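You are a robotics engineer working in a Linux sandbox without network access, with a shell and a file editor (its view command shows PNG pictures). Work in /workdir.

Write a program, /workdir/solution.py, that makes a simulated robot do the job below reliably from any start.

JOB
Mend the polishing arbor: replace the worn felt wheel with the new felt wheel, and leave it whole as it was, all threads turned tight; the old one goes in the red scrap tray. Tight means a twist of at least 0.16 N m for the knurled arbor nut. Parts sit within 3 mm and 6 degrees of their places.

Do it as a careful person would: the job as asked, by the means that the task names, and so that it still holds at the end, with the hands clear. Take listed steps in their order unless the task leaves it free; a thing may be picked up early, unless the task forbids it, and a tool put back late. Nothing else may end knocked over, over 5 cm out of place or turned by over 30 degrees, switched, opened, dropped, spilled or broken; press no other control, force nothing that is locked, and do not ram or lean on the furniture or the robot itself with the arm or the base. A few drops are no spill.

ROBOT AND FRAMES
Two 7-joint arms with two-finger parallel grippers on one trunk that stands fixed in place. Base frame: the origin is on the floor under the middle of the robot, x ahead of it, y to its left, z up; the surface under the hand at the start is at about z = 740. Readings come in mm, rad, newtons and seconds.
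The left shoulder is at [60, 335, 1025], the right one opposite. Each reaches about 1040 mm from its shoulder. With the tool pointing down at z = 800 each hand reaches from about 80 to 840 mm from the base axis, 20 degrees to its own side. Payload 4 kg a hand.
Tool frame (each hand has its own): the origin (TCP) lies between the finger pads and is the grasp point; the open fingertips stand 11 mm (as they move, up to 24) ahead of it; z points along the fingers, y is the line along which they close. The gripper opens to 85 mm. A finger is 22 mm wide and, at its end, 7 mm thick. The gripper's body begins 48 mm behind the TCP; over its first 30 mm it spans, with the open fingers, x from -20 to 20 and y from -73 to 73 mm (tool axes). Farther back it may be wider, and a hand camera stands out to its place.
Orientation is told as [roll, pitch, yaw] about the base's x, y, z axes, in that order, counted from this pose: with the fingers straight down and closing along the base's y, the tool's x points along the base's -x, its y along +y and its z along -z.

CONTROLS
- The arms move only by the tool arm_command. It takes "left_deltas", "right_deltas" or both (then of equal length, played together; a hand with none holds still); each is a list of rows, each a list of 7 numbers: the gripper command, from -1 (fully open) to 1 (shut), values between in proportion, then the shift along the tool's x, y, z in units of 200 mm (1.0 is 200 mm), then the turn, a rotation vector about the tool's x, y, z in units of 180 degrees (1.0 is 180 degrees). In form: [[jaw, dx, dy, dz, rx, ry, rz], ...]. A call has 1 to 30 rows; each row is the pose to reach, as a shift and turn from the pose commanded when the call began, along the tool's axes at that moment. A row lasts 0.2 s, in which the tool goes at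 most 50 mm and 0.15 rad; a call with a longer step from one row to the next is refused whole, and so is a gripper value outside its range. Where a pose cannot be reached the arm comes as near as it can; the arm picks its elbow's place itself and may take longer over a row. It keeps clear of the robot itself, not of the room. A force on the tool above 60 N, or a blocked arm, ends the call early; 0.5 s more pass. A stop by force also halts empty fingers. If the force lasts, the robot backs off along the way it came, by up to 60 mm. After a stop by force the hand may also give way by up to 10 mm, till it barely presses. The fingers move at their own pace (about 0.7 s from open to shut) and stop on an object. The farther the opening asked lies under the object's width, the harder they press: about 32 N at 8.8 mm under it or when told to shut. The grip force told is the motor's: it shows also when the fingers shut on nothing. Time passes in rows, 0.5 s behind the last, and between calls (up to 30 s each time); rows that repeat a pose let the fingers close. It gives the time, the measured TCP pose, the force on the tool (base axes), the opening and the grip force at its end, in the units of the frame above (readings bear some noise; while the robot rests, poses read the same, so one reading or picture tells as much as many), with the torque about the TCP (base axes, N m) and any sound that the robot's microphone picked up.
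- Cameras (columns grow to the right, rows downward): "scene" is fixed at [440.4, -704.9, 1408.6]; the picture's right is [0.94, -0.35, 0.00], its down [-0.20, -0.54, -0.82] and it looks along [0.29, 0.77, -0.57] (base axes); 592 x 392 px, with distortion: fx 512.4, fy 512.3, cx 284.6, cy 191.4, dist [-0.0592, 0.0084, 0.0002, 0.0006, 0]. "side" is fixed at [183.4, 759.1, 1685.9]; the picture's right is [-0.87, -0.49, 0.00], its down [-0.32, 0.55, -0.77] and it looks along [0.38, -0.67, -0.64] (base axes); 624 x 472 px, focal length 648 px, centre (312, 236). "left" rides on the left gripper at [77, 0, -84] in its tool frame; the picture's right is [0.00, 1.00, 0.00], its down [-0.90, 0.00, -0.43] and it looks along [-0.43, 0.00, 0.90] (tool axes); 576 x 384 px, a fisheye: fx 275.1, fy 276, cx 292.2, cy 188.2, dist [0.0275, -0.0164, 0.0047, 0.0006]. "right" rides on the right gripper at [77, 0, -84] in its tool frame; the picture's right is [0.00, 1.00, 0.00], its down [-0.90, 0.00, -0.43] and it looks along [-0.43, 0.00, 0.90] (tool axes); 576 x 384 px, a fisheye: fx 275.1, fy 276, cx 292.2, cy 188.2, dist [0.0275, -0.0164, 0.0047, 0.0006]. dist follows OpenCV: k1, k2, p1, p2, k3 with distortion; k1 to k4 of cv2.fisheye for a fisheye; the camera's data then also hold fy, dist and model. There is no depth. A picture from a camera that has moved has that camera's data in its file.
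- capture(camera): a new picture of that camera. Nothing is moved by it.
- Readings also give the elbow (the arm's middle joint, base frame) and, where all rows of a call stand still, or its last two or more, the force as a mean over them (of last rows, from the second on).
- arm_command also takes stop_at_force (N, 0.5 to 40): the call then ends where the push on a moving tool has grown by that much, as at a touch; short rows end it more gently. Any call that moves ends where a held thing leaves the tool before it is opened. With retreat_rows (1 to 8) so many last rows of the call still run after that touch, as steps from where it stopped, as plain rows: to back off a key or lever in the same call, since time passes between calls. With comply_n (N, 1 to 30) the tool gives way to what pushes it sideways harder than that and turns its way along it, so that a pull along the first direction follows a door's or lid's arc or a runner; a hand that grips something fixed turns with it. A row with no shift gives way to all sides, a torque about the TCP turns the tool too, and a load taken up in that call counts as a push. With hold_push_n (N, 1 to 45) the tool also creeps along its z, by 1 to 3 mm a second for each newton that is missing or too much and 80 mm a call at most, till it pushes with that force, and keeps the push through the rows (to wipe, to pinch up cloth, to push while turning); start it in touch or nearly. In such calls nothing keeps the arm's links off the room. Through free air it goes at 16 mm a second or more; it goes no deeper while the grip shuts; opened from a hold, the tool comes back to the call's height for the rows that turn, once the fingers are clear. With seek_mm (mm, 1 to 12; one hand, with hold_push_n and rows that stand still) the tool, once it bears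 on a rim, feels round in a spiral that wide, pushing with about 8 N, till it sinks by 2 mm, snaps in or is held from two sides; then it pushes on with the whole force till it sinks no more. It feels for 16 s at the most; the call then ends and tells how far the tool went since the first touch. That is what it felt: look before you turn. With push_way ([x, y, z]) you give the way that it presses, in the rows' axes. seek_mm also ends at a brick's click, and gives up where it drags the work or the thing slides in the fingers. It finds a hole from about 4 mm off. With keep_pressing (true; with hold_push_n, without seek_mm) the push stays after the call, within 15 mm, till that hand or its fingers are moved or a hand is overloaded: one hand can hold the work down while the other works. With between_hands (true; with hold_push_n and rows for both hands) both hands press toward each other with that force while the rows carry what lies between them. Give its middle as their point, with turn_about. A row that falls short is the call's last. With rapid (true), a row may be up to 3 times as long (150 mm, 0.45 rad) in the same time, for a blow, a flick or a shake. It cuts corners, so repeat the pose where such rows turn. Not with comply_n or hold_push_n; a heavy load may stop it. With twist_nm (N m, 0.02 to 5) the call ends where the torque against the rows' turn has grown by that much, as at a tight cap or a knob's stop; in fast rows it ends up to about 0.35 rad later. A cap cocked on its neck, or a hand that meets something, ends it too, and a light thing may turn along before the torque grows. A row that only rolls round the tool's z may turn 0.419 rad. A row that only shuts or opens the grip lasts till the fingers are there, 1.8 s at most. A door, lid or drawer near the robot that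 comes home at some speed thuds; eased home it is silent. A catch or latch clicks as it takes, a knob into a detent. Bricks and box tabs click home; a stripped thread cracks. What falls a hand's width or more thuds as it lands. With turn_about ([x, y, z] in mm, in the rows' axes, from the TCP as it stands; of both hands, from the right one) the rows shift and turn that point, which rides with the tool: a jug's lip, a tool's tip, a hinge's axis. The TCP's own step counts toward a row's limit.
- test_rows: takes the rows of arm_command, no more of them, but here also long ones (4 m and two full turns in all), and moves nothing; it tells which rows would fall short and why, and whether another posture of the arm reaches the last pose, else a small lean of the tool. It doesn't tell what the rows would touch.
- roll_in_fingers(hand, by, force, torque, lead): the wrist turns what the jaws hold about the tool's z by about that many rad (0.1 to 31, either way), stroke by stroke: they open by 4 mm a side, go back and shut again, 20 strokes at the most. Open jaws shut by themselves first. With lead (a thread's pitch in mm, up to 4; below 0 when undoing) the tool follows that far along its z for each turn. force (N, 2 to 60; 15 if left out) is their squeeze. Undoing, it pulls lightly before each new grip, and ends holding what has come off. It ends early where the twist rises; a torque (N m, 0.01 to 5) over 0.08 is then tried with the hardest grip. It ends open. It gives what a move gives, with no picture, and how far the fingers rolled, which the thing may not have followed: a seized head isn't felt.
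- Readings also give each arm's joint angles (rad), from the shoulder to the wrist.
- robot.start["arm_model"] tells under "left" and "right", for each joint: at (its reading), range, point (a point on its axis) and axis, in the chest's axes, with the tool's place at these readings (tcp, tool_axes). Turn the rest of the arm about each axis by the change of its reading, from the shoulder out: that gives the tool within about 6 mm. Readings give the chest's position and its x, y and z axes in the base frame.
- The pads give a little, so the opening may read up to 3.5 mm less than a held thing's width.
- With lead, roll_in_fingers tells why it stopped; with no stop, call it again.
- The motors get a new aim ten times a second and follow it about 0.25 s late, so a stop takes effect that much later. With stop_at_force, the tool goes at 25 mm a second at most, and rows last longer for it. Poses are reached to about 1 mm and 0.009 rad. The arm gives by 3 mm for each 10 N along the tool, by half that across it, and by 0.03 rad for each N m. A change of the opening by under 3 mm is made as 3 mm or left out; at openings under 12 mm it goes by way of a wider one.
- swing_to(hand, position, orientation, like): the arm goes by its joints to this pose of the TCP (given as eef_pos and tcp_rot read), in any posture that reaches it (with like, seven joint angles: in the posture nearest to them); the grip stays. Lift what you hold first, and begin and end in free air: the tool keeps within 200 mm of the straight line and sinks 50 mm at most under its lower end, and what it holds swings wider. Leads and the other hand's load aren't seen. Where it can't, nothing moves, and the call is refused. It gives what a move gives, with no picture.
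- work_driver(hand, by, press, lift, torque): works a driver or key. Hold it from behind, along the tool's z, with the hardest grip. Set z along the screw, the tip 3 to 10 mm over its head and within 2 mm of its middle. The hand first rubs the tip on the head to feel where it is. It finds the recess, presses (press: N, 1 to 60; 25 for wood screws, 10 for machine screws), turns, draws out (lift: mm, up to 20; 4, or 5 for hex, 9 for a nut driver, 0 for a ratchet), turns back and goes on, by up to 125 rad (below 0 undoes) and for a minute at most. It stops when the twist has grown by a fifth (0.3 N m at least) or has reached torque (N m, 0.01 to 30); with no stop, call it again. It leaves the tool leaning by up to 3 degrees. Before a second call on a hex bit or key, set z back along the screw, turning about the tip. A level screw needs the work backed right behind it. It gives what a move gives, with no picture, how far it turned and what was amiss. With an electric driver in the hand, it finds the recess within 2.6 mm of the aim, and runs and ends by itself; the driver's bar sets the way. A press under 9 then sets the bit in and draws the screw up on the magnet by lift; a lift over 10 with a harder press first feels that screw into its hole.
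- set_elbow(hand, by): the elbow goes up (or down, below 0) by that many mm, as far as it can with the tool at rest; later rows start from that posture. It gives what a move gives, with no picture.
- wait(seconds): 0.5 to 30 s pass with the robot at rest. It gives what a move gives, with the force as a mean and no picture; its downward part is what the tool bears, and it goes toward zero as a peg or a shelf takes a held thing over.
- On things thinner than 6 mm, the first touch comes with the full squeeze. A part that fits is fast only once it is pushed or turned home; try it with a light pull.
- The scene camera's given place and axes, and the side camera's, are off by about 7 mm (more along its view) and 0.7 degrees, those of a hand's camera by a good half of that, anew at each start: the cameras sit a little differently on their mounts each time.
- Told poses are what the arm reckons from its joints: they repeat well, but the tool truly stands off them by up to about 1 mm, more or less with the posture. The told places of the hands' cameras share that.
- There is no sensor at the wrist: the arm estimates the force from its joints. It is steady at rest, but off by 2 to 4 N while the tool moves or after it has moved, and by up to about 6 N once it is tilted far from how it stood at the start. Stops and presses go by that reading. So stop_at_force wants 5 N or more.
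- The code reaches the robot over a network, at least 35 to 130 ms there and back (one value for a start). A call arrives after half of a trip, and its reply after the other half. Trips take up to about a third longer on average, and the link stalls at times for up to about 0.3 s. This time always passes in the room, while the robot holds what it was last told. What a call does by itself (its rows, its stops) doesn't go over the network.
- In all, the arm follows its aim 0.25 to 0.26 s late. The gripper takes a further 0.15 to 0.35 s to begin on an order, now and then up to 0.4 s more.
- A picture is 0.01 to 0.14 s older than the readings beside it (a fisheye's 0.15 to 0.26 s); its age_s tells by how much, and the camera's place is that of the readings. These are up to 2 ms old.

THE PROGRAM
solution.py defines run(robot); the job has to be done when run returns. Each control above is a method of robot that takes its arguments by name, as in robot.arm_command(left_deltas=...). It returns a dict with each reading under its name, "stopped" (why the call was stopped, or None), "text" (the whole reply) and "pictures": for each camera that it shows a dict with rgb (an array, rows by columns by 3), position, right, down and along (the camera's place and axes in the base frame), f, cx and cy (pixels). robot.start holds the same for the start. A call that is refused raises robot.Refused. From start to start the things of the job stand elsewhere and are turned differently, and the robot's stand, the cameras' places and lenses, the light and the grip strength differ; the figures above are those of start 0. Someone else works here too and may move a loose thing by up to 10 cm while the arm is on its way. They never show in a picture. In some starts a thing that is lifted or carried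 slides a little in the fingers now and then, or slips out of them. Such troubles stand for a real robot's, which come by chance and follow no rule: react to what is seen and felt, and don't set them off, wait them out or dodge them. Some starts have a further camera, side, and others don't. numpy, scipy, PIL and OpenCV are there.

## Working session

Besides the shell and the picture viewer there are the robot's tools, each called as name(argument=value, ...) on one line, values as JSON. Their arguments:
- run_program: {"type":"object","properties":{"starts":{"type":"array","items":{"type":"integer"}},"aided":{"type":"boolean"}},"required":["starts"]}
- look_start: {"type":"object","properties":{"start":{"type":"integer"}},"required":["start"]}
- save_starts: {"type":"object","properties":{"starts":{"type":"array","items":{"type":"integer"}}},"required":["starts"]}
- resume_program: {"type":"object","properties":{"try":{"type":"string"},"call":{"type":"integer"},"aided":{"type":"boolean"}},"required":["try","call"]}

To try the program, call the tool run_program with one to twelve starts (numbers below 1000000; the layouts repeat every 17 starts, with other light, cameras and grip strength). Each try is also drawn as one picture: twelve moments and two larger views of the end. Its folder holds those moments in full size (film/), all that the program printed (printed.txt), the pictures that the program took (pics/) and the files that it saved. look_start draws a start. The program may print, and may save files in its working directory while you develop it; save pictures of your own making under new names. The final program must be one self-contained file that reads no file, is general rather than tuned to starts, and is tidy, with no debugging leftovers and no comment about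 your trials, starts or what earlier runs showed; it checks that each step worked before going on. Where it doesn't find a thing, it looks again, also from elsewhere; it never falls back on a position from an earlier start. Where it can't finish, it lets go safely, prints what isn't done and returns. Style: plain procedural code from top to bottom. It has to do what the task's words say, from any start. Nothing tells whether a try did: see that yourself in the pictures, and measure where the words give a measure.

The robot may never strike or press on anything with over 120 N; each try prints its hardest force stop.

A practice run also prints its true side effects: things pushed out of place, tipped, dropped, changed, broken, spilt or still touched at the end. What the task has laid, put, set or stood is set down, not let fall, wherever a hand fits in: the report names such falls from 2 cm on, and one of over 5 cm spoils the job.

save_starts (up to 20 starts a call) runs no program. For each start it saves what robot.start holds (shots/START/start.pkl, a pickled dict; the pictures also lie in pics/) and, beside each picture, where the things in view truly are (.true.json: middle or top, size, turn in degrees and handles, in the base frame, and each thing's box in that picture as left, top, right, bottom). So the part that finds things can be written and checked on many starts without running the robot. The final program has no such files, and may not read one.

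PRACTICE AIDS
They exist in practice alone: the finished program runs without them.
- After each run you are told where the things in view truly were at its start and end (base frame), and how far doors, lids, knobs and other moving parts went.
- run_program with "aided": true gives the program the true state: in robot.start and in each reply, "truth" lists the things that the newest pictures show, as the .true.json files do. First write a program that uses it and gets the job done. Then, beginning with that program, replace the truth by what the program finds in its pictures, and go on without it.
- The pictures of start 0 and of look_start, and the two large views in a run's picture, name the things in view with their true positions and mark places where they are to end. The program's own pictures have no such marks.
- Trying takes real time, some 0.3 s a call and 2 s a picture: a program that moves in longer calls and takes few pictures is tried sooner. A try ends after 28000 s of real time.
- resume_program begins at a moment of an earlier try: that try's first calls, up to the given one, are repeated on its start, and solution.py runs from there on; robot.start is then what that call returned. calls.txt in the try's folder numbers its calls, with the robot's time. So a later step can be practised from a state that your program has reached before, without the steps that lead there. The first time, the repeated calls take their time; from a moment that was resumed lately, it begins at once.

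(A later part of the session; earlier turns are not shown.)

View /workdir/runs/015_start41/film.png

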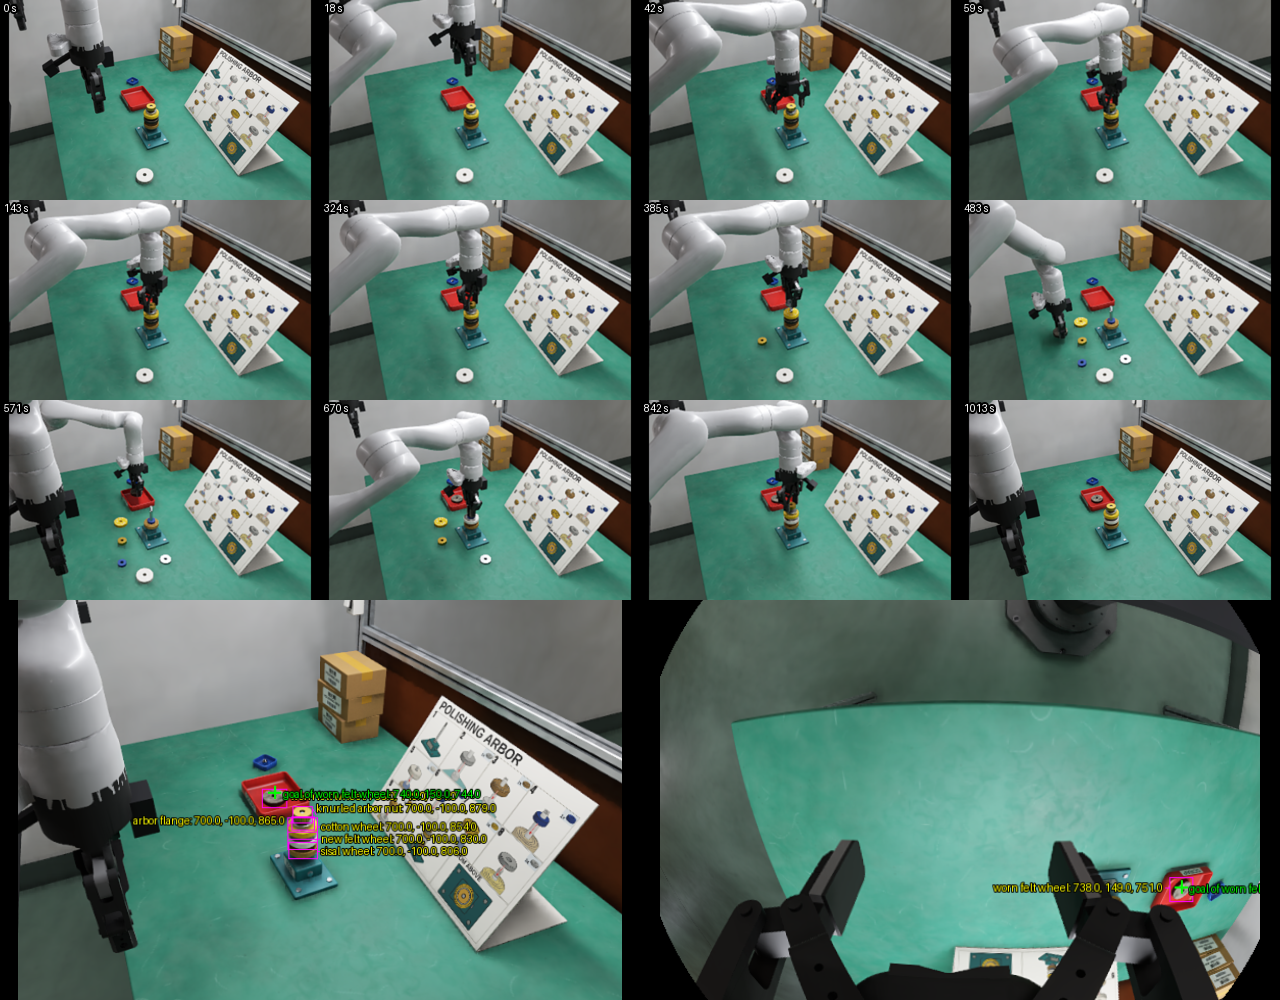

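run_program(starts=[0,1,2,3,4,6,7,8,9,10,11,15], aided=true)

```text
start 0: the program ran to its end; ended at 770 s after 298 calls; force stops 0; side effects: wj spacer1 on the floor; picture: runs/016_start0/film.png
truly, at the start (base frame, mm): sisal wheel middle [700.0, -100.0, 806.0], turned -90.0 degrees; new felt wheel middle [775.0, -41.0, 747.0], turned 0.0 degrees; cotton wheel middle [700.0, -100.0, 854.0], turned -90.0 degrees; arbor flange middle [700.0, -100.0, 865.0], turned -90.0 degrees; knurled arbor nut middle [700.0, -100.0, 879.0], turned -90.0 degrees; worn felt wheel middle [700.0, -100.0, 830.0], turned -90.0 degrees; red scrap tray top [740.0, 150.0, 744.0], turned -90.0 degrees; steel test ball middle [566.0, 155.0, 752.0], turned -116.0 degrees; odds tin middle [566.0, 155.0, 749.0], turned -116.0 degrees; scrap tray middle [740.0, 150.0, 755.0], turned -90.0 degrees
truly, at the end (base frame, mm): arbor flange middle [700.0, -100.0, 794.0], turned -90.0 degrees; sisal wheel middle [700.0, -100.0, 806.0], turned -90.0 degrees; new felt wheel middle [700.0, -100.0, 830.0], turned 0.0 degrees; arbor spacer middle [234.0, -335.0, 5.0], turned 153.0 degrees; cotton wheel middle [685.0, -28.0, 755.0], turned 129.0 degrees; arbor flange middle [583.0, -106.0, 744.0], turned -90.0 degrees; knurled arbor nut middle [811.0, -81.0, 748.0], turned -97.0 degrees; worn felt wheel middle [737.0, 150.0, 751.0], turned -90.0 degrees; red scrap tray top [740.0, 150.0, 744.0], turned -90.0 degrees; steel test ball middle [566.0, 155.0, 752.0], turned -116.0 degrees; odds tin middle [566.0, 155.0, 749.0], turned -116.0 degrees
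Stopped: the spacer is nowhere to be seen. Not done: fit the spacer; fit the cotton wheel; fit the flange; fit the nut; tighten the nut.

start 1: the program ran to its end; ended at 1327 s after 524 calls; force stops 0; side effects: none; picture: runs/016_start1/film.png
truly, at the start (base frame, mm): sisal wheel middle [600.0, -100.0, 806.0], turned -90.0 degrees; new felt wheel middle [459.0, -137.0, 747.0], turned 71.0 degrees; cotton wheel middle [600.0, -100.0, 854.0], turned -90.0 degrees; arbor flange middle [600.0, -100.0, 865.0], turned -90.0 degrees; knurled arbor nut middle [600.0, -100.0, 879.0], turned -90.0 degrees; worn felt wheel middle [600.0, -100.0, 830.0], turned -90.0 degrees; red scrap tray top [640.0, 150.0, 744.0], turned -90.0 degrees
truly, at the end (base frame, mm): arbor flange middle [600.0, -100.0, 794.0], turned -90.0 degrees; sisal wheel middle [600.0, -100.0, 806.0], turned -90.0 degrees; arbor spacer middle [600.0, -100.0, 818.0], turned -90.0 degrees; new felt wheel middle [600.0, -100.0, 830.0], turned 134.0 degrees; arbor spacer middle [600.0, -100.0, 842.0], turned -89.0 degrees; cotton wheel middle [600.0, -100.0, 854.0], turned -90.0 degrees; arbor flange middle [600.0, -100.0, 865.0], turned -90.0 degrees; knurled arbor nut middle [600.0, -100.0, 879.0], turned -13.0 degrees; worn felt wheel middle [639.0, 149.0, 751.0], turned -91.0 degrees; red scrap tray top [640.0, 150.0, 744.0], turned -90.0 degrees; steel test ball middle [492.0, 242.0, 752.0], turned -91.0 degrees; odds tin middle [492.0, 242.0, 749.0], turned -91.0 degrees
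The arbor is mended and the worn wheel is in the scrap tray.

start 2: the program ran to its end; ended at 1384 s after 536 calls; force stops 0; side effects: none; picture: runs/016_start2/film.png
truly, at the start (base frame, mm): sisal wheel middle [650.0, -100.0, 806.0], turned -90.0 degrees; new felt wheel middle [536.0, -154.0, 747.0], turned 120.0 degrees; cotton wheel middle [650.0, -100.0, 854.0], turned -90.0 degrees; arbor flange middle [650.0, -100.0, 865.0], turned -90.0 degrees; knurled arbor nut middle [650.0, -100.0, 879.0], turned -90.0 degrees; worn felt wheel middle [650.0, -100.0, 830.0], turned -90.0 degrees; red scrap tray top [690.0, 150.0, 744.0], turned -90.0 degrees; scrap tray middle [690.0, 150.0, 755.0], turned -90.0 degrees
truly, at the end (base frame, mm): arbor flange middle [650.0, -100.0, 794.0], turned -90.0 degrees; sisal wheel middle [650.0, -100.0, 806.0], turned -90.0 degrees; arbor spacer middle [650.0, -100.0, 818.0], turned -90.0 degrees; new felt wheel middle [650.0, -100.0, 830.0], turned 120.0 degrees; arbor spacer middle [650.0, -100.0, 842.0], turned 111.0 degrees; cotton wheel middle [650.0, -100.0, 854.0], turned -138.0 degrees; arbor flange middle [650.0, -100.0, 865.0], turned -89.0 degrees; knurled arbor nut middle [650.0, -100.0, 879.0], turned -15.0 degrees; worn felt wheel middle [690.0, 149.0, 751.0], turned -83.0 degrees; red scrap tray top [690.0, 150.0, 744.0], turned -90.0 degrees
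The arbor is mended and the worn wheel is in the scrap tray.

start 3: the program ran to its end; ended at 462 s after 125 calls; force stops 0; side effects: wj arbor nut on the floor; picture: runs/016_start3/film.png
truly, at the start (base frame, mm): sisal wheel middle [700.0, -100.0, 806.0], turned -90.0 degrees; new felt wheel middle [786.0, -7.0, 747.0], turned -69.0 degrees; cotton wheel middle [700.0, -100.0, 854.0], turned -90.0 degrees; arbor flange middle [700.0, -100.0, 865.0], turned -90.0 degrees; knurled arbor nut middle [700.0, -100.0, 879.0], turned -90.0 degrees; worn felt wheel middle [700.0, -100.0, 830.0], turned -90.0 degrees; red scrap tray top [740.0, 150.0, 744.0], turned -90.0 degrees
truly, at the end (base frame, mm): arbor flange middle [700.0, -100.0, 794.0], turned -90.0 degrees; sisal wheel middle [700.0, -100.0, 806.0], turned -90.0 degrees; new felt wheel middle [786.0, -7.0, 747.0], turned -69.0 degrees; cotton wheel middle [700.0, -100.0, 854.0], turned -90.0 degrees; arbor flange middle [700.0, -100.0, 865.0], turned -90.0 degrees; knurled arbor nut middle [27.0, -393.0, 8.0], turned -90.0 degrees; worn felt wheel middle [700.0, -100.0, 830.0], turned -90.0 degrees; red scrap tray top [740.0, 150.0, 744.0], turned -90.0 degrees; steel test ball middle [599.0, 316.0, 752.0], turned -120.0 degrees; odds tin middle [599.0, 316.0, 749.0], turned -120.0 degrees
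Stopped: the nut is nowhere to be seen. Not done: take the worn wheel off; put the worn wheel in the tray; fit the new wheel; fit the spacer; fit the cotton wheel; fit the flange; fit the nut; tighten the nut.

start 4: the program ran to its end; ended at 520 s after 164 calls; force stops 0; side effects: none; picture: runs/016_start4/film.png
truly, at the start (base frame, mm): sisal wheel middle [650.0, -150.0, 806.0], turned -90.0 degrees; new felt wheel middle [659.0, -331.0, 747.0], turned 150.0 degrees; cotton wheel middle [650.0, -150.0, 854.0], turned -90.0 degrees; arbor flange middle [650.0, -150.0, 865.0], turned -90.0 degrees; knurled arbor nut middle [650.0, -150.0, 879.0], turned -90.0 degrees; worn felt wheel middle [650.0, -150.0, 830.0], turned -90.0 degrees; red scrap tray top [690.0, 100.0, 744.0], turned -90.0 degrees; steel test ball middle [532.0, 160.0, 752.0], turned -71.0 degrees; odds tin middle [532.0, 160.0, 749.0], turned -71.0 degrees
truly, at the end (base frame, mm): arbor flange middle [650.0, -150.0, 794.0], turned -90.0 degrees; sisal wheel middle [650.0, -150.0, 806.0], turned -90.0 degrees; arbor spacer middle [650.0, -150.0, 818.0], turned -90.0 degrees; new felt wheel middle [659.0, -331.0, 747.0], turned 150.0 degrees; cotton wheel middle [566.0, -25.0, 747.0], turned -90.0 degrees; arbor flange middle [580.0, -203.0, 744.0], turned -88.0 degrees; knurled arbor nut middle [534.0, -137.0, 748.0], turned 0.0 degrees; worn felt wheel middle [650.0, -150.0, 830.0], turned -90.0 degrees; red scrap tray top [690.0, 100.0, 744.0], turned -90.0 degrees; steel test ball middle [532.0, 160.0, 752.0], turned -71.0 degrees; odds tin middle [532.0, 160.0, 749.0], turned -71.0 degrees
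Stopped: the spacer is nowhere to be seen. Not done: take the worn wheel off; put the worn wheel in the tray; fit the new wheel; fit the spacer; fit the cotton wheel; fit the flange; fit the nut; tighten the nut.

start 6: the program ran to its end; ended at 537 s after 173 calls; force stops 0; side effects: none; picture: runs/016_start6/film.png
truly, at the start (base frame, mm): sisal wheel middle [650.0, -150.0, 806.0], turned -90.0 degrees; new felt wheel middle [616.0, -353.0, 747.0], turned 32.0 degrees; cotton wheel middle [650.0, -150.0, 854.0], turned -90.0 degrees; arbor flange middle [650.0, -150.0, 865.0], turned -90.0 degrees; knurled arbor nut middle [650.0, -150.0, 879.0], turned -90.0 degrees; worn felt wheel middle [650.0, -150.0, 830.0], turned -90.0 degrees; red scrap tray top [690.0, 100.0, 744.0], turned -90.0 degrees; steel test ball middle [574.0, 235.0, 752.0], turned -63.0 degrees; odds tin middle [574.0, 235.0, 749.0], turned -63.0 degrees; scrap tray middle [690.0, 100.0, 755.0], turned -90.0 degrees
truly, at the end (base frame, mm): arbor flange middle [650.0, -150.0, 794.0], turned -90.0 degrees; sisal wheel middle [650.0, -150.0, 806.0], turned -90.0 degrees; arbor spacer middle [650.0, -150.0, 818.0], turned -90.0 degrees; new felt wheel middle [616.0, -353.0, 747.0], turned 32.0 degrees; arbor spacer middle [707.0, -165.0, 750.0], turned 144.0 degrees; cotton wheel middle [541.0, -246.0, 747.0], turned -79.0 degrees; arbor flange middle [694.0, -282.0, 744.0], turned -90.0 degrees; knurled arbor nut middle [533.0, -135.0, 748.0], turned -12.0 degrees; worn felt wheel middle [650.0, -150.0, 830.0], turned -90.0 degrees; red scrap tray top [690.0, 100.0, 744.0], turned -90.0 degrees; steel test ball middle [574.0, 235.0, 752.0], turned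 -63.0 degrees; odds tin middle [574.0, 235.0, 749.0], turned -63.0 degrees
Stopped: the spacer is nowhere to be seen. Not done: take the worn wheel off; put the worn wheel in the tray; fit the new wheel; fit the spacer; fit the cotton wheel; fit the flange; fit the nut; tighten the nut.

start 7: the program ran to its end; ended at 761 s after 305 calls; force stops 0; side effects: wj felt is still touched; picture: runs/016_start7/film.png
truly, at the start (base frame, mm): sisal wheel middle [700.0, -100.0, 806.0], turned -90.0 degrees; new felt wheel middle [600.0, -270.0, 747.0], turned 0.0 degrees; cotton wheel middle [700.0, -100.0, 854.0], turned -90.0 degrees; arbor flange middle [700.0, -100.0, 865.0], turned -90.0 degrees; knurled arbor nut middle [700.0, -100.0, 879.0], turned -90.0 degrees; worn felt wheel middle [700.0, -100.0, 830.0], turned -90.0 degrees; red scrap tray top [740.0, 150.0, 744.0], turned -90.0 degrees; scrap tray middle [740.0, 150.0, 755.0], turned -90.0 degrees
truly, at the end (base frame, mm): 
line 1339, in g
    try: r = fn(*a, **k)
             ~~^^^^^^^^^
  File "solution.py", line 1020, in pick_up
    lay_flat(job, name, wanted)
    ~~~~~~~~^^^^^^^^^^^^^^^^^^^
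  File "solution.py", line 1339, in g
    try: r = fn(*a, **k)
             ~~^^^^^^^^^
  File "solution.py", line 1003, in lay_flat
    postures = [np.array([0, each, SIDE[hand] * ROLLING_YAW]) for each in (lean, *LEANS * (on_edge or upturned))]
                                                                                  ~~~~~~^~~~~~~~~~~~~~~~~~~~~~~
TypeError: can't multiply sequence by non-int of type 'numpy.bool'

start 8: the program ran to its end; ended at 1351 s after 530 calls; force stops 0; side effects: none; picture: runs/016_start8/film.png
truly, at the start (base frame, mm): sisal wheel middle [700.0, -150.0, 806.0], turned -90.0 degrees; new felt wheel middle [573.0, -196.0, 747.0], turned 67.0 degrees; cotton wheel middle [700.0, -150.0, 854.0], turned -90.0 degrees; arbor flange middle [700.0, -150.0, 865.0], turned -90.0 degrees; knurled arbor nut middle [700.0, -150.0, 879.0], turned -90.0 degrees; worn felt wheel middle [700.0, -150.0, 830.0], turned -90.0 degrees; red scrap tray top [740.0, 100.0, 744.0], turned -90.0 degrees; steel test ball middle [581.0, 252.0, 752.0], turned -78.0 degrees; odds tin middle [581.0, 252.0, 749.0], turned -78.0 degrees
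truly, at the end (base frame, mm): arbor flange middle [700.0, -150.0, 794.0], turned -90.0 degrees; sisal wheel middle [700.0, -150.0, 806.0], turned -90.0 degrees; arbor spacer middle [700.0, -150.0, 818.0], turned -90.0 degrees; new felt wheel middle [700.0, -150.0, 830.0], turned 25.0 degrees; arbor spacer middle [700.0, -150.0, 842.0], turned -15.0 degrees; cotton wheel middle [700.0, -150.0, 854.0], turned -87.0 degrees; arbor flange middle [700.0, -150.0, 865.0], turned -73.0 degrees; knurled arbor nut middle [700.0, -150.0, 879.0], turned -69.0 degrees; worn felt wheel middle [738.0, 100.0, 751.0], turned 36.0 degrees; red scrap tray top [740.0, 100.0, 744.0], turned -90.0 degrees; steel test ball middle [581.0, 252.0, 752.0], turned -78.0 degrees; odds tin middle [581.0, 252.0, 749.0], turned -78.0 degrees
The arbor is mended and the worn wheel is in the scrap tray.

start 9: the program ran to its end; ended at 1256 s after 553 calls; force stops 0; side effects: wj arbor nut is still touched; picture: runs/016_start9/film.png
truly, at the start (base frame, mm): sisal wheel middle [650.0, -100.0, 806.0], turned -90.0 degrees; new felt wheel middle [523.0, -76.0, 747.0], turned -158.0 degrees; cotton wheel middle [650.0, -100.0, 854.0], turned -90.0 degrees; arbor flange middle [650.0, -100.0, 865.0], turned -90.0 degrees; knurled arbor nut middle [650.0, -100.0, 879.0], turned -90.0 degrees; worn felt wheel middle [650.0, -100.0, 830.0], turned -90.0 degrees; red scrap tray top [690.0, 150.0, 744.0], turned -90.0 degrees
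truly, at the end (base frame, mm): arbor flange middle [650.0, -100.0, 794.0], turned -90.0 degrees; sisal wheel middle [650.0, -100.0, 806.0], turned -90.0 degrees; arbor spacer middle [650.0, -100.0, 818.0], turned -90.0 degrees; new felt wheel middle [650.0, -100.0, 830.0], turned -158.0 degrees; arbor spacer middle [650.0, -100.0, 842.0], turned -90.0 degrees; cotton wheel middle [650.0, -100.0, 854.0], turned 86.0 degrees; arbor flange middle [650.0, -100.0, 865.0], turned -90.0 degrees; knurled arbor nut middle [635.0, -189.0, 767.0], turned -170.0 degrees; worn felt wheel middle [689.0, 150.0, 751.0], turned 136.0 degrees; red scrap tray top [690.0, 150.0, 744.0], turned -90.0 degrees; leaflet middle [900.0, -175.0, 873.0], turned -101.0 degrees; scrap tray middle [690.0, 150.0, 755.0], turned -90.0 degrees; steel test ball middle [524.0, 260.0, 752.0], turned -76.0 degrees; odds tin middle [524.0, 260.0, 749.0], turned -76.0 degrees
line 1339, in g
    try: r = fn(*a, **k)
             ~~^^^^^^^^^
  File "solution.py", line 1020, in pick_up
    lay_flat(job, name, wanted)
    ~~~~~~~~^^^^^^^^^^^^^^^^^^^
  File "solution.py", line 1339, in g
    try: r = fn(*a, **k)
             ~~^^^^^^^^^
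  File "solution.py", line 1003, in lay_flat
    postures = [np.array([0, each, SIDE[hand] * ROLLING_YAW]) for each in (lean, *LEANS * (on_edge or upturned))]
                                                                                  ~~~~~~^~~~~~~~~~~~~~~~~~~~~~~
TypeError: can't multiply sequence by non-int of type 'numpy.bool'

start 10: the program ran to its end; ended at 1167 s after 532 calls; force stops 0; side effects: wj arbor nut is still touched; picture: runs/016_start10/film.png
truly, at the start (base frame, mm): sisal wheel middle [700.0, -100.0, 806.0], turned -90.0 degrees; new felt wheel middle [642.0, -220.0, 747.0], turned -133.0 degrees; cotton wheel middle [700.0, -100.0, 854.0], turned -90.0 degrees; arbor flange middle [700.0, -100.0, 865.0], turned -90.0 degrees; knurled arbor nut middle [700.0, -100.0, 879.0], turned -90.0 degrees; worn felt wheel middle [700.0, -100.0, 830.0], turned -90.0 degrees; red scrap tray top [740.0, 150.0, 744.0], turned -90.0 degrees; steel test ball middle [580.0, 291.0, 752.0], turned -63.0 degrees; odds tin middle [580.0, 291.0, 749.0], turned -63.0 degrees
truly, at the end (base frame, mm): arbor flange middle [700.0, -100.0, 794.0], turned -90.0 degrees; sisal wheel middle [700.0, -100.0, 806.0], turned -90.0 degrees; arbor spacer middle [700.0, -100.0, 818.0], turned -90.0 degrees; new felt wheel middle [700.0, -100.0, 830.0], turned -133.0 degrees; arbor spacer middle [700.0, -100.0, 842.0], turned -92.0 degrees; cotton wheel middle [700.0, -100.0, 854.0], turned 129.0 degrees; arbor flange middle [700.0, -100.0, 865.0], turned 161.0 degrees; knurled arbor nut middle [622.0, -49.0, 759.0], turned -57.0 degrees; worn felt wheel middle [739.0, 149.0, 751.0], turned -92.0 degrees; red scrap tray top [740.0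, 150.0, 744.0], turned -90.0 degrees; scrap tray middle [740.0, 150.0, 755.0], turned -90.0 degrees; steel test ball middle [580.0, 291.0, 752.0], turned -63.0 degrees; odds tin middle [580.0, 291.0, 749.0], turned -63.0 degrees; leaflet middle [994.0, -195.0, 873.0], turned -85.0 degrees
line 1339, in g
    try: r = fn(*a, **k)
             ~~^^^^^^^^^
  File "solution.py", line 1020, in pick_up
    lay_flat(job, name, wanted)
    ~~~~~~~~^^^^^^^^^^^^^^^^^^^
  File "solution.py", line 1339, in g
    try: r = fn(*a, **k)
             ~~^^^^^^^^^
  File "solution.py", line 1003, in lay_flat
    postures = [np.array([0, each, SIDE[hand] * ROLLING_YAW]) for each in (lean, *LEANS * (on_edge or upturned))]
                                                                                  ~~~~~~^~~~~~~~~~~~~~~~~~~~~~~
TypeError: can't multiply sequence by non-int of type 'numpy.bool'

start 11: the program ran to its end; ended at 1017 s after 439 calls; force stops 0; side effects: wj arbor nut is still touched; wj arbor nut was dropped, not set down; wj flange1 was dropped, not set down; picture: runs/016_start11/film.png
truly, at the start (base frame, mm): sisal wheel middle [700.0, -150.0, 806.0], turned -90.0 degrees; new felt wheel middle [697.0, -273.0, 747.0], turned -60.0 degrees; cotton wheel middle [700.0, -150.0, 854.0], turned -90.0 degrees; arbor flange middle [700.0, -150.0, 865.0], turned -90.0 degrees; knurled arbor nut middle [700.0, -150.0, 879.0], turned -90.0 degrees; worn felt wheel middle [700.0, -150.0, 830.0], turned -90.0 degrees; red scrap tray top [740.0, 100.0, 744.0], turned -90.0 degrees
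truly, at the end (base frame, mm): arbor flange middle [700.0, -150.0, 794.0], turned -90.0 degrees; sisal wheel middle [700.0, -150.0, 806.0], turned -86.0 degrees; arbor spacer middle [700.0, -150.0, 818.0], turned -86.0 degrees; new felt wheel middle [700.0, -150.0, 830.0], turned -56.0 degrees; arbor spacer middle [700.0, -150.0, 842.0], turned -87.0 degrees; cotton wheel middle [700.0, -150.0, 854.0], turned -92.0 degrees; arbor flange middle [700.0, -150.0, 865.0], turned 2.0 degrees; knurled arbor nut middle [625.0, -184.0, 758.0], turned -149.0 degrees; worn felt wheel middle [737.0, 98.0, 751.0], turned -112.0 degrees; red scrap tray top [740.0, 100.0, 744.0], turned -90.0 degrees; scrap tray middle [740.0, 100.0, 755.0], turned -90.0 degrees; leaflet middle [1002.0, -275.0, 873.0], turned -94.0 degrees; steel test ball middle [686.0, 261.0, 752.0], turned -117.0 degrees
line 1339, in g
    try: r = fn(*a, **k)
             ~~^^^^^^^^^
  File "solution.py", line 1020, in pick_up
    lay_flat(job, name, wanted)
    ~~~~~~~~^^^^^^^^^^^^^^^^^^^
  File "solution.py", line 1339, in g
    try: r = fn(*a, **k)
             ~~^^^^^^^^^
  File "solution.py", line 1003, in lay_flat
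    postures = [np.array([0, each, SIDE[hand] * ROLLING_YAW]) for each in (lean, *LEANS * (on_edge or upturned))]
                                                                                  ~~~~~~^~~~~~~~~~~~~~~~~~~~~~~
TypeError: can't multiply sequence by non-int of type 'numpy.bool'

start 15: the program ran to its end; ended at 484 s after 138 calls; force stops 0; side effects: wj flange1 on the floor; picture: runs/016_start15/film.png
truly, at the start (base frame, mm): sisal wheel middle [700.0, -50.0, 806.0], turned -90.0 degrees; new felt wheel middle [678.0, -196.0, 747.0], turned 62.0 degrees; cotton wheel middle [700.0, -50.0, 854.0], turned -90.0 degrees; arbor flange middle [700.0, -50.0, 865.0], turned -90.0 degrees; knurled arbor nut middle [700.0, -50.0, 879.0], turned -90.0 degrees; worn felt wheel middle [700.0, -50.0, 830.0], turned -90.0 degrees; red scrap tray top [740.0, 200.0, 744.0], turned -90.0 degrees
truly, at the end (base frame, mm): arbor flange middle [700.0, -50.0, 794.0], turned -90.0 degrees; sisal wheel middle [700.0, -50.0, 806.0], turned -90.0 degrees; new felt wheel middle [678.0, -196.0, 747.0], turned 62.0 degrees; cotton wheel middle [700.0, -50.0, 854.0], turned -90.0 degrees; arbor flange middle [162.0, -202.0, 4.0], turned -86.0 degrees; knurled arbor nut middle [583.0, -43.0, 748.0], turned -1.0 degrees; worn felt wheel middle [700.0, -50.0, 830.0], turned -90.0 degrees; red scrap tray top [740.0, 200.0, 744.0], turned -90.0 degrees
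Stopped: the flange is nowhere to be seen. Not done: take the worn wheel off; put the worn wheel in the tray; fit the new wheel; fit the spacer; fit the cotton wheel; fit the flange; fit the nut; tighten the nut.
```

```bash
cd /workdir; ls runs | tail -13; python drops.py 016 1300
```

```text
015_start44
016_start0
016_start1
016_start10
016_start11
016_start15
016_start2
016_start3
016_start4
016_start6
016_start7
016_start8
016_start9
016_start0 [700, -100] DROP:nut#82 set_down=F DROP:cotton#114 set_down=F DROP:spacer#134 set_down=F |worn @-118,106,747/t0 p @-118,107,747/t0 @37,250,751/t0 |new  |spac LAY#235 L(0.92 -56,-18,751/t24) DROP:spacer#261 set_down=F p @-466,-235,5/t0 Stopped: the spacer is nowhere to be seen. Not done: fit the
016_start1 [600, -100] SLIP#153 set_down=F |worn p @39,249,751/t0 |new  DROP:new#232 p @-58,-78,753/t167 LAY#242 L(0.87 -57,-77,752/t14) p @-149,-38,747/t180 DROP:new#287 p @-129,40,761/t31 L(0.64 -129,40,760/t34) LAY#314 L(0.69 -128,40,759/t32) p @-162,-22,747/t0 |spac @-114,-133,745/t0 |cott @-1,-133,747/t0 DROP:cotton#406 p @-1,-118,747/t0 @0,-118,747/t0 |flan @111,-70,745/t0 |nut @-114,58,749/t0 The arbor is mended and the worn wheel is in the scrap tray.
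016_start2 [650, -100] DROP:cotton#114 set_down=F DROP:spacer#140 set_down=F DROP:worn#163 set_down=F |worn @-28,-97,752/t170 DROP:worn#190 set_down=F @-51,-75,754/t165 p LAY#201 L(0.71 -51,-74,752/t18) DROP:worn#234 set_down=F p @-97,-95,756/t19 p LAY#245 L(0.54 -98,-93,753/t21) DROP:worn#275 set_down=F p @-187,-68,747/t0 p @-187,-67,747/t0 DROP:worn#321 p @2,110,747/t0 @40,249,751/t0 |new  |spac @-52,-162,745/t180 |cott LAY#399 L(0.92 -55,78,753/t16) p @-100,155,747/t0 @-100,154,747/t0 |flan @-4,-135,745/t0 |nut @-115,41,749/t0 The arbor is mended and the worn wheel is in the scrap tray.
016_start3 [700, -100] DROP:nut#86 set_down=F Stopped: the nut is nowhere to be seen. Not done: take the w
016_start4 [650, -150] SLIP#91 set_down=F DROP:spacer#125 set_down=F Stopped: the spacer is nowhere to be seen. Not done: take th
016_start6 [650, -150] DROP:cotton#114 set_down=F DROP:spacer#134 set_down=F Stopped: the spacer is nowhere to be seen. Not done: take th
016_start7 [700, -100] DROP:nut#83 set_down=F DROP:spacer#129 set_down=F DROP:worn#153 set_down=F |worn @-180,-54,747/t180 p p @-180,-53,747/t180 |new  DROP:new#253 p L(0.75 -164,-128,769/t88) LAY#280 L(0.85 -162,-127,769/t89) CRASH LAY#305 line 1339, in g
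    try: r = fn(*a, **k)
             ~~^^^^
016_start8 [700, -150] DROP:nut#85 set_down=F DROP:cotton#121 set_down=F DROP:worn#158 set_down=F |worn p p LAY#209 L(0.41 -79,-14,752/t19) DROP:worn#240 set_down=F p @-134,30,747/t0 @-136,30,747/t0 @38,250,751/t0 |new  DROP:new#282 p @132,-50,747/t0 @132,-49,747/t0 |spac DROP:spacer#336 p @144,114,745/t180 |cott @-74,95,747/t0 |flan @-5,-132,745/t0 DROP:flange#408 p @177,-191,745/t180 SLIP#431 p @109,-116,744/t180 @109,-117,745/t180 |nut @-112,-8,749/t0 The arbor is mended and the worn wheel is in the scrap tray.
016_start9 [650, -100] DROP:nut#80 set_down=F L(0.62 -12,-76,757/t89) DROP:cotton#134 set_down=F DROP:worn#170 set_down=F |worn LAY#186 L(0.43 -47,32,764/t55) p p |new  |spac |cott @-71,91,747/t180 DROP:cotton#332 p @-40,57,757/t180 LAY#344 L(0.82 -40,57,757/t0) DROP:cotton#372 set_down=F p @-66,80,752/t169 LAY#380 L(0.87 -65,80,752/t11) p @-99,107,747/t180 DROP:cotton#425 p @-25,61,757/t180 LAY#437 L(0.73 -25,60,758/t0) DROP:cotton#465 set_down=F p @-79,99,747/t180 |flan @-100,-102,745/t0 |nut L(0.60 -12,-76,756/t89) LAY#532 L(0.59 -12,-76,757/t87) CRASH LAY#553 line 1339, in g
    try: r = fn(*a, **k)
             ~~^^^^
016_start10 [700, -100] DROP:nut#79 set_down=F DROP:flange#103 set_down=F DROP:cotton#126 set_down=F |worn @-134,122,747/t0 p DROP:worn#206 p @-73,170,747/t0 @39,249,751/t0 |new  |spac |cott DROP:cotton#299 |cott @-117,-118,747/t0 DROP:cotton#341 p @-27,-49,774/t43 L(0.69 -27,-47,772/t44) LAY#367 L(0.66 -26,-47,773/t44) p @-54,-135,747/t0 @-54,-134,747/t0 DROP:cotton#414 p @-39,-61,757/t180 LAY#426 L(0.76 -38,-60,756/t0) p @-53,-135,747/t180 |flan @-72,-32,745/t180 |nut p LAY#513 L(0.86 -77,50,746/t8) CRASH LAY#532 line 1339, in g
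    try: r = fn(*a, **k)
             ~~^^^^
016_start11 [700, -150] DROP:nut#84 set_down=F DROP:flange#103 set_down=F DROP:cotton#124 set_down=F DROP:worn#162 set_down=F |worn LAY#175 L(0.68 -56,40,752/t8) p @-97,157,747/t0 p @-98,158,747/t0 @37,248,751/t0 |new  |spac @-117,45,745/t0 |cott @-123,-64,747/t180 |flan @-65,-87,745/t0 DROP:flange#346 p @-52,-47,759/t166 LAY#356 L(0.49 -51,-46,758/t18) p |nut p LAY#420 L(0.83 -62,-28,748/t21) CRASH LAY#439 line 1339, in g
    try: r = fn(*a, **k)
             ~~^^^^
016_start15 [700, -50] DROP:flange#99 set_down=F Stopped: the flange is nowhere to be seen. Not done: take th
```

```bash
cd /workdir; cat tr.sh e1.py | head -60; grep -n "DROP\|heard\|STOP" runs/016_start11/trace.txt | cut -c1-260
```

```text
#!/bin/bash
# tr.sh run from-pattern nlines [full]
f=/workdir/runs/$1/trace.txt
if [ -n "$4" ]; then grep -m1 -A100000 "$2" $f | sed 's/stopped in row \([0-9]*\) ([a-z]* hand): the force on the tool changed.*/TOUCH\1/' | cut -c1-${W:-190} | head -$3
else grep -m1 -A100000 "$2" $f | grep -v -E "^ *#[0-9]+ [0-9]+s arm_.*[0-9] +$" | sed 's/stopped in row \([0-9]*\) ([a-z]* hand): the force on the tool changed.*/TOUCH\1/' | cut -c1-${W:-190} | head -$3; fi

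def newjob(robot, arbor):
    return {"robot": robot, "reading": robot.start, "active": "right", "load": None,
           "opening": {hand: FULL_OPENING for hand in SIDE}, "mount": {hand: np.zeros(6) for hand in SIDE},
           "calibrated": set(), "free": np.zeros((len(MAP_X), len(MAP_Y)), bool),
           "arbor": np.array(arbor), "tray": None, "places": {}, "mounted": []}
def run(robot):
    job = newjob(robot, [600.0, -100.2])
    def nut():
        t = [t for t in robot.capture(camera="right")["truth"] if "nut" in t["name"]][0]
        r = job["reading"]
        print(t["centre"], t["yaw"], t["tilt"], r["right_eef_pos"], r["right_tcp_rot"], r["right_contact_force"], r["right_grasp_force"], r["stopped"])
    job["opening"]["right"] = 50
    nut()
    for k in range(4):
        here, a = pose(job, "right")
        here[2] = 905
        move(job, "right", here, a)
        set_fingers(job, "right", 24); nut()
        move(job, "right", here + 6 * UP, a, pace=1.5, stop_at_force=12); nut()
        move(job, "right", here, a, pace=1.5, stop_at_force=6); nut()
        move(job, "right", here, a + [0, 0, 0.5]); nut()
        set_fingers(job, "right", 50)
        move(job, "right", here, a)
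70:    #44 59s arm_ r [699.6, -150.0, 896.5] [0.003, 0.0, -1.002] F[-0.6, 0.0, 0.6] Tz0.08 o34.0 g33.4 {'stop_at_force': '12'} STOP stopped in row 6 (right hand): the force on the tool changed by as much as was asked; the commanded pose now lies on the row's l
75:    #48 105s arm_ r [699.9, -150.6, 897.8] [0.007, 0.0, -0.998] F[-1.5, -0.4, -0.6] Tz0.02 o32.8 g31.5 {'stop_at_force': '12'} STOP stopped in row 6 (right hand): the force on the tool changed by as much as was asked; the commanded pose now lies on the row'
81:    #53 151s arm_ r [699.6, -150.1, 899.1] [0.005, 0.0, -0.998] F[-1.9, -0.7, -0.2] Tz0.11 o32.8 g38.2 {'stop_at_force': '12'} STOP stopped in row 6 (right hand): the force on the tool changed by as much as was asked; the commanded pose now lies on the row'
87:    #58 197s arm_ r [699.7, -150.1, 900.9] [0.004, 0.002, -1.0] F[-1.7, -0.4, -0.6] Tz0.03 o32.8 g31.7 {'stop_at_force': '12'} STOP stopped in row 7 (right hand): the force on the tool changed by as much as was asked; the commanded pose now lies on the row'
93:    #63 243s arm_ r [700.0, -150.0, 902.4] [-0.004, 0.002, -0.993] F[-3.1, 0.1, 0.2] Tz0.04 o32.8 g38.4 {'stop_at_force': '12'} STOP stopped in row 7 (right hand): the force on the tool changed by as much as was asked; the commanded pose now lies on the row
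98:    #67 287s arm_ r [699.9, -150.1, 903.8] [-0.002, -0.007, -1.002] F[-2.4, 0.2, -0.5] Tz-0.11 o32.8 g31.2 {'stop_at_force': '12'} STOP stopped in row 6 (right hand): the force on the tool changed by as much as was asked; the commanded pose now lies on the 
104:    #72 333s arm_ r [699.8, -149.9, 905.1] [0.002, 0.002, -1.0] F[-1.9, 0.2, -0.5] Tz0.04 o32.8 g30.8 {'stop_at_force': '12'} STOP stopped in row 6 (right hand): the force on the tool changed by as much as was asked; the commanded pose now lies on the row'
118:      #81 362s arm_ r [667.7, -162.6, 936.9] [-0.131, 0.295, -0.995] F[1.1, 0.9, 0.3] Tz-0.01 o48.0 g0.2   heard: thud
122:      DROP nut at [-7.95, -5.83] tilt [-0.13, 0.29, 0.0]
154:      #100 391s arm_ r [671.8, -169.6, 937.8] [0.241, -0.053, 0.0] F[-0.1, 1.1, -0.6] Tz0.04 o54.0 g0.1   heard: thud
158:      DROP flange at [-28.69, -19.49] tilt [0.24, -0.06, 0.0]
196:      DROP cotton wheel at [-38.39, 14.82] tilt [-0.39, 0.14, 0.0]
235:        #145 468s arm_ r [581.8, -105.6, 765.3] [0.0, 0.0, -0.002] F[-1.5, 0.7, 0.7] Tz0.17 o30.0 g33.3 {'stop_at_force': '6'} STOP stopped in row 10 (right hand): the force on the tool changed by as much as was asked; the commanded pose now lies on the ro
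265:      DROP worn wheel at [-51.54, 42.95] tilt [-0.06, 0.04, 0.0]
348:          #202 590s arm_ r [599.9, 8.3, 768.6] [-0.004, -0.038, -1.198] F[0.8, 0.5, 0.4] Tz0.01 o56.0 g32.0 {'stop_at_force': '6'} STOP stopped in row 10 (right hand): the force on the tool changed by as much as was asked; the commanded pose now lies on th
349:          #203 592s arm_ r [599.8, 8.3, 768.6] [-0.004, -0.038, -1.198] F[-0.1, 0.4, 0.4] Tz0.03 o56.0 g31.6 {'stop_at_force': '6'} STOP stopped in row 3 (right hand): the force on the tool changed by as much as was asked; the commanded pose now lies on th
429:      #246 667s arm_ l [738.0, 98.3, 765.7] [0.002, -0.002, -0.003] F[1.1, 2.3, 0.4] Tz0.1 o55.6 g30.7 {'stop_at_force': '6'} STOP stopped in row 15 (left hand): the force on the tool changed by as much as was asked; the commanded pose now lies on the row'
486:      #274 716s arm_ r [699.7, -150.0, 844.9] [0.002, 0.009, -0.595] F[-0.6, 0.1, 1.0] Tz0.06 o55.6 g32.8 {'stop_at_force': '6'} STOP stopped in row 6 (right hand): the force on the tool changed by as much as was asked; the commanded pose now lies on the r
497:      #280 728s arm_ r [699.9, -150.5, 860.9] [-0.002, 0.002, -0.597] F[-0.1, 0.4, 1.3] Tz0.13 o18.4 g0.1 {'stop_at_force': '6'} STOP stopped in row 5 (right hand): the force on the tool changed by as much as was asked; the commanded pose now lies on the r
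538:      #299 760s arm_ r [700.2, -149.8, 862.3] [-0.004, -0.01, 0.0] F[-0.5, 0.2, 2.7] Tz0.1 o30.0 g33.8 {'stop_at_force': '6'} STOP stopped in row 20 (right hand): the force on the tool changed by as much as was asked; the commanded pose now lies on the row
548:      #304 769s arm_ r [700.2, -150.2, 871.1] [-0.005, -0.002, 0.0] F[-1.0, 0.8, 1.7] Tz0.01 o17.6 g0.0 {'stop_at_force': '6'} STOP stopped in row 20 (right hand): the force on the tool changed by as much as was asked; the commanded pose now lies on the ro
585:      #319 796s arm_ r [700.2, -150.2, 869.2] [0.0, 0.0, 0.0] F[-0.1, 0.0, 1.7] Tz0.01 o56.0 g33.1 {'stop_at_force': '6'} STOP stopped in row 18 (right hand): the force on the tool changed by as much as was asked; the commanded pose now lies on the row's l
595:      #324 805s arm_ r [700.0, -150.7, 884.9] [0.0, 0.0, 0.0] F[-0.4, 0.0, 2.6] Tz0.02 o18.0 g0.2 {'stop_at_force': '6'} STOP stopped in row 16 (right hand): the force on the tool changed by as much as was asked; the commanded pose now lies on the row's li
631:      #343 841s arm_ r [674.6, -181.0, 937.7] [-0.141, 0.291, 1.48] F[0.0, -0.7, 0.1] Tz-0.07 o53.6 g0.2   heard: thud
635:      DROP flange at [-25.57, -30.32] tilt [-0.14, 0.3, 0.0]
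702:          #383 920s arm_ r [612.9, -264.7, 762.8] [0.005, -0.037, -1.206] F[-0.2, 0.6, 1.0] Tz-0.02 o39.6 g32.4 {'stop_at_force': '6'} STOP stopped in row 10 (right hand): the force on the tool changed by as much as was asked; the commanded pose now lies o
745:      #404 955s arm_ r [700.3, -150.3, 885.1] [0.0, 0.002, 0.0] F[0.2, -0.3, 1.4] Tz-0.02 o40.0 g33.8 {'stop_at_force': '6'} STOP stopped in row 13 (right hand): the force on the tool changed by as much as was asked; the commanded pose now lies on the row'
755:      #409 963s arm_ r [699.7, -150.5, 893.7] [0.002, -0.002, 0.0] F[-1.6, 0.2, 1.8] Tz-0.06 o18.0 g0.3 {'stop_at_force': '6'} STOP stopped in row 13 (right hand): the force on the tool changed by as much as was asked; the commanded pose now lies on the ro
```

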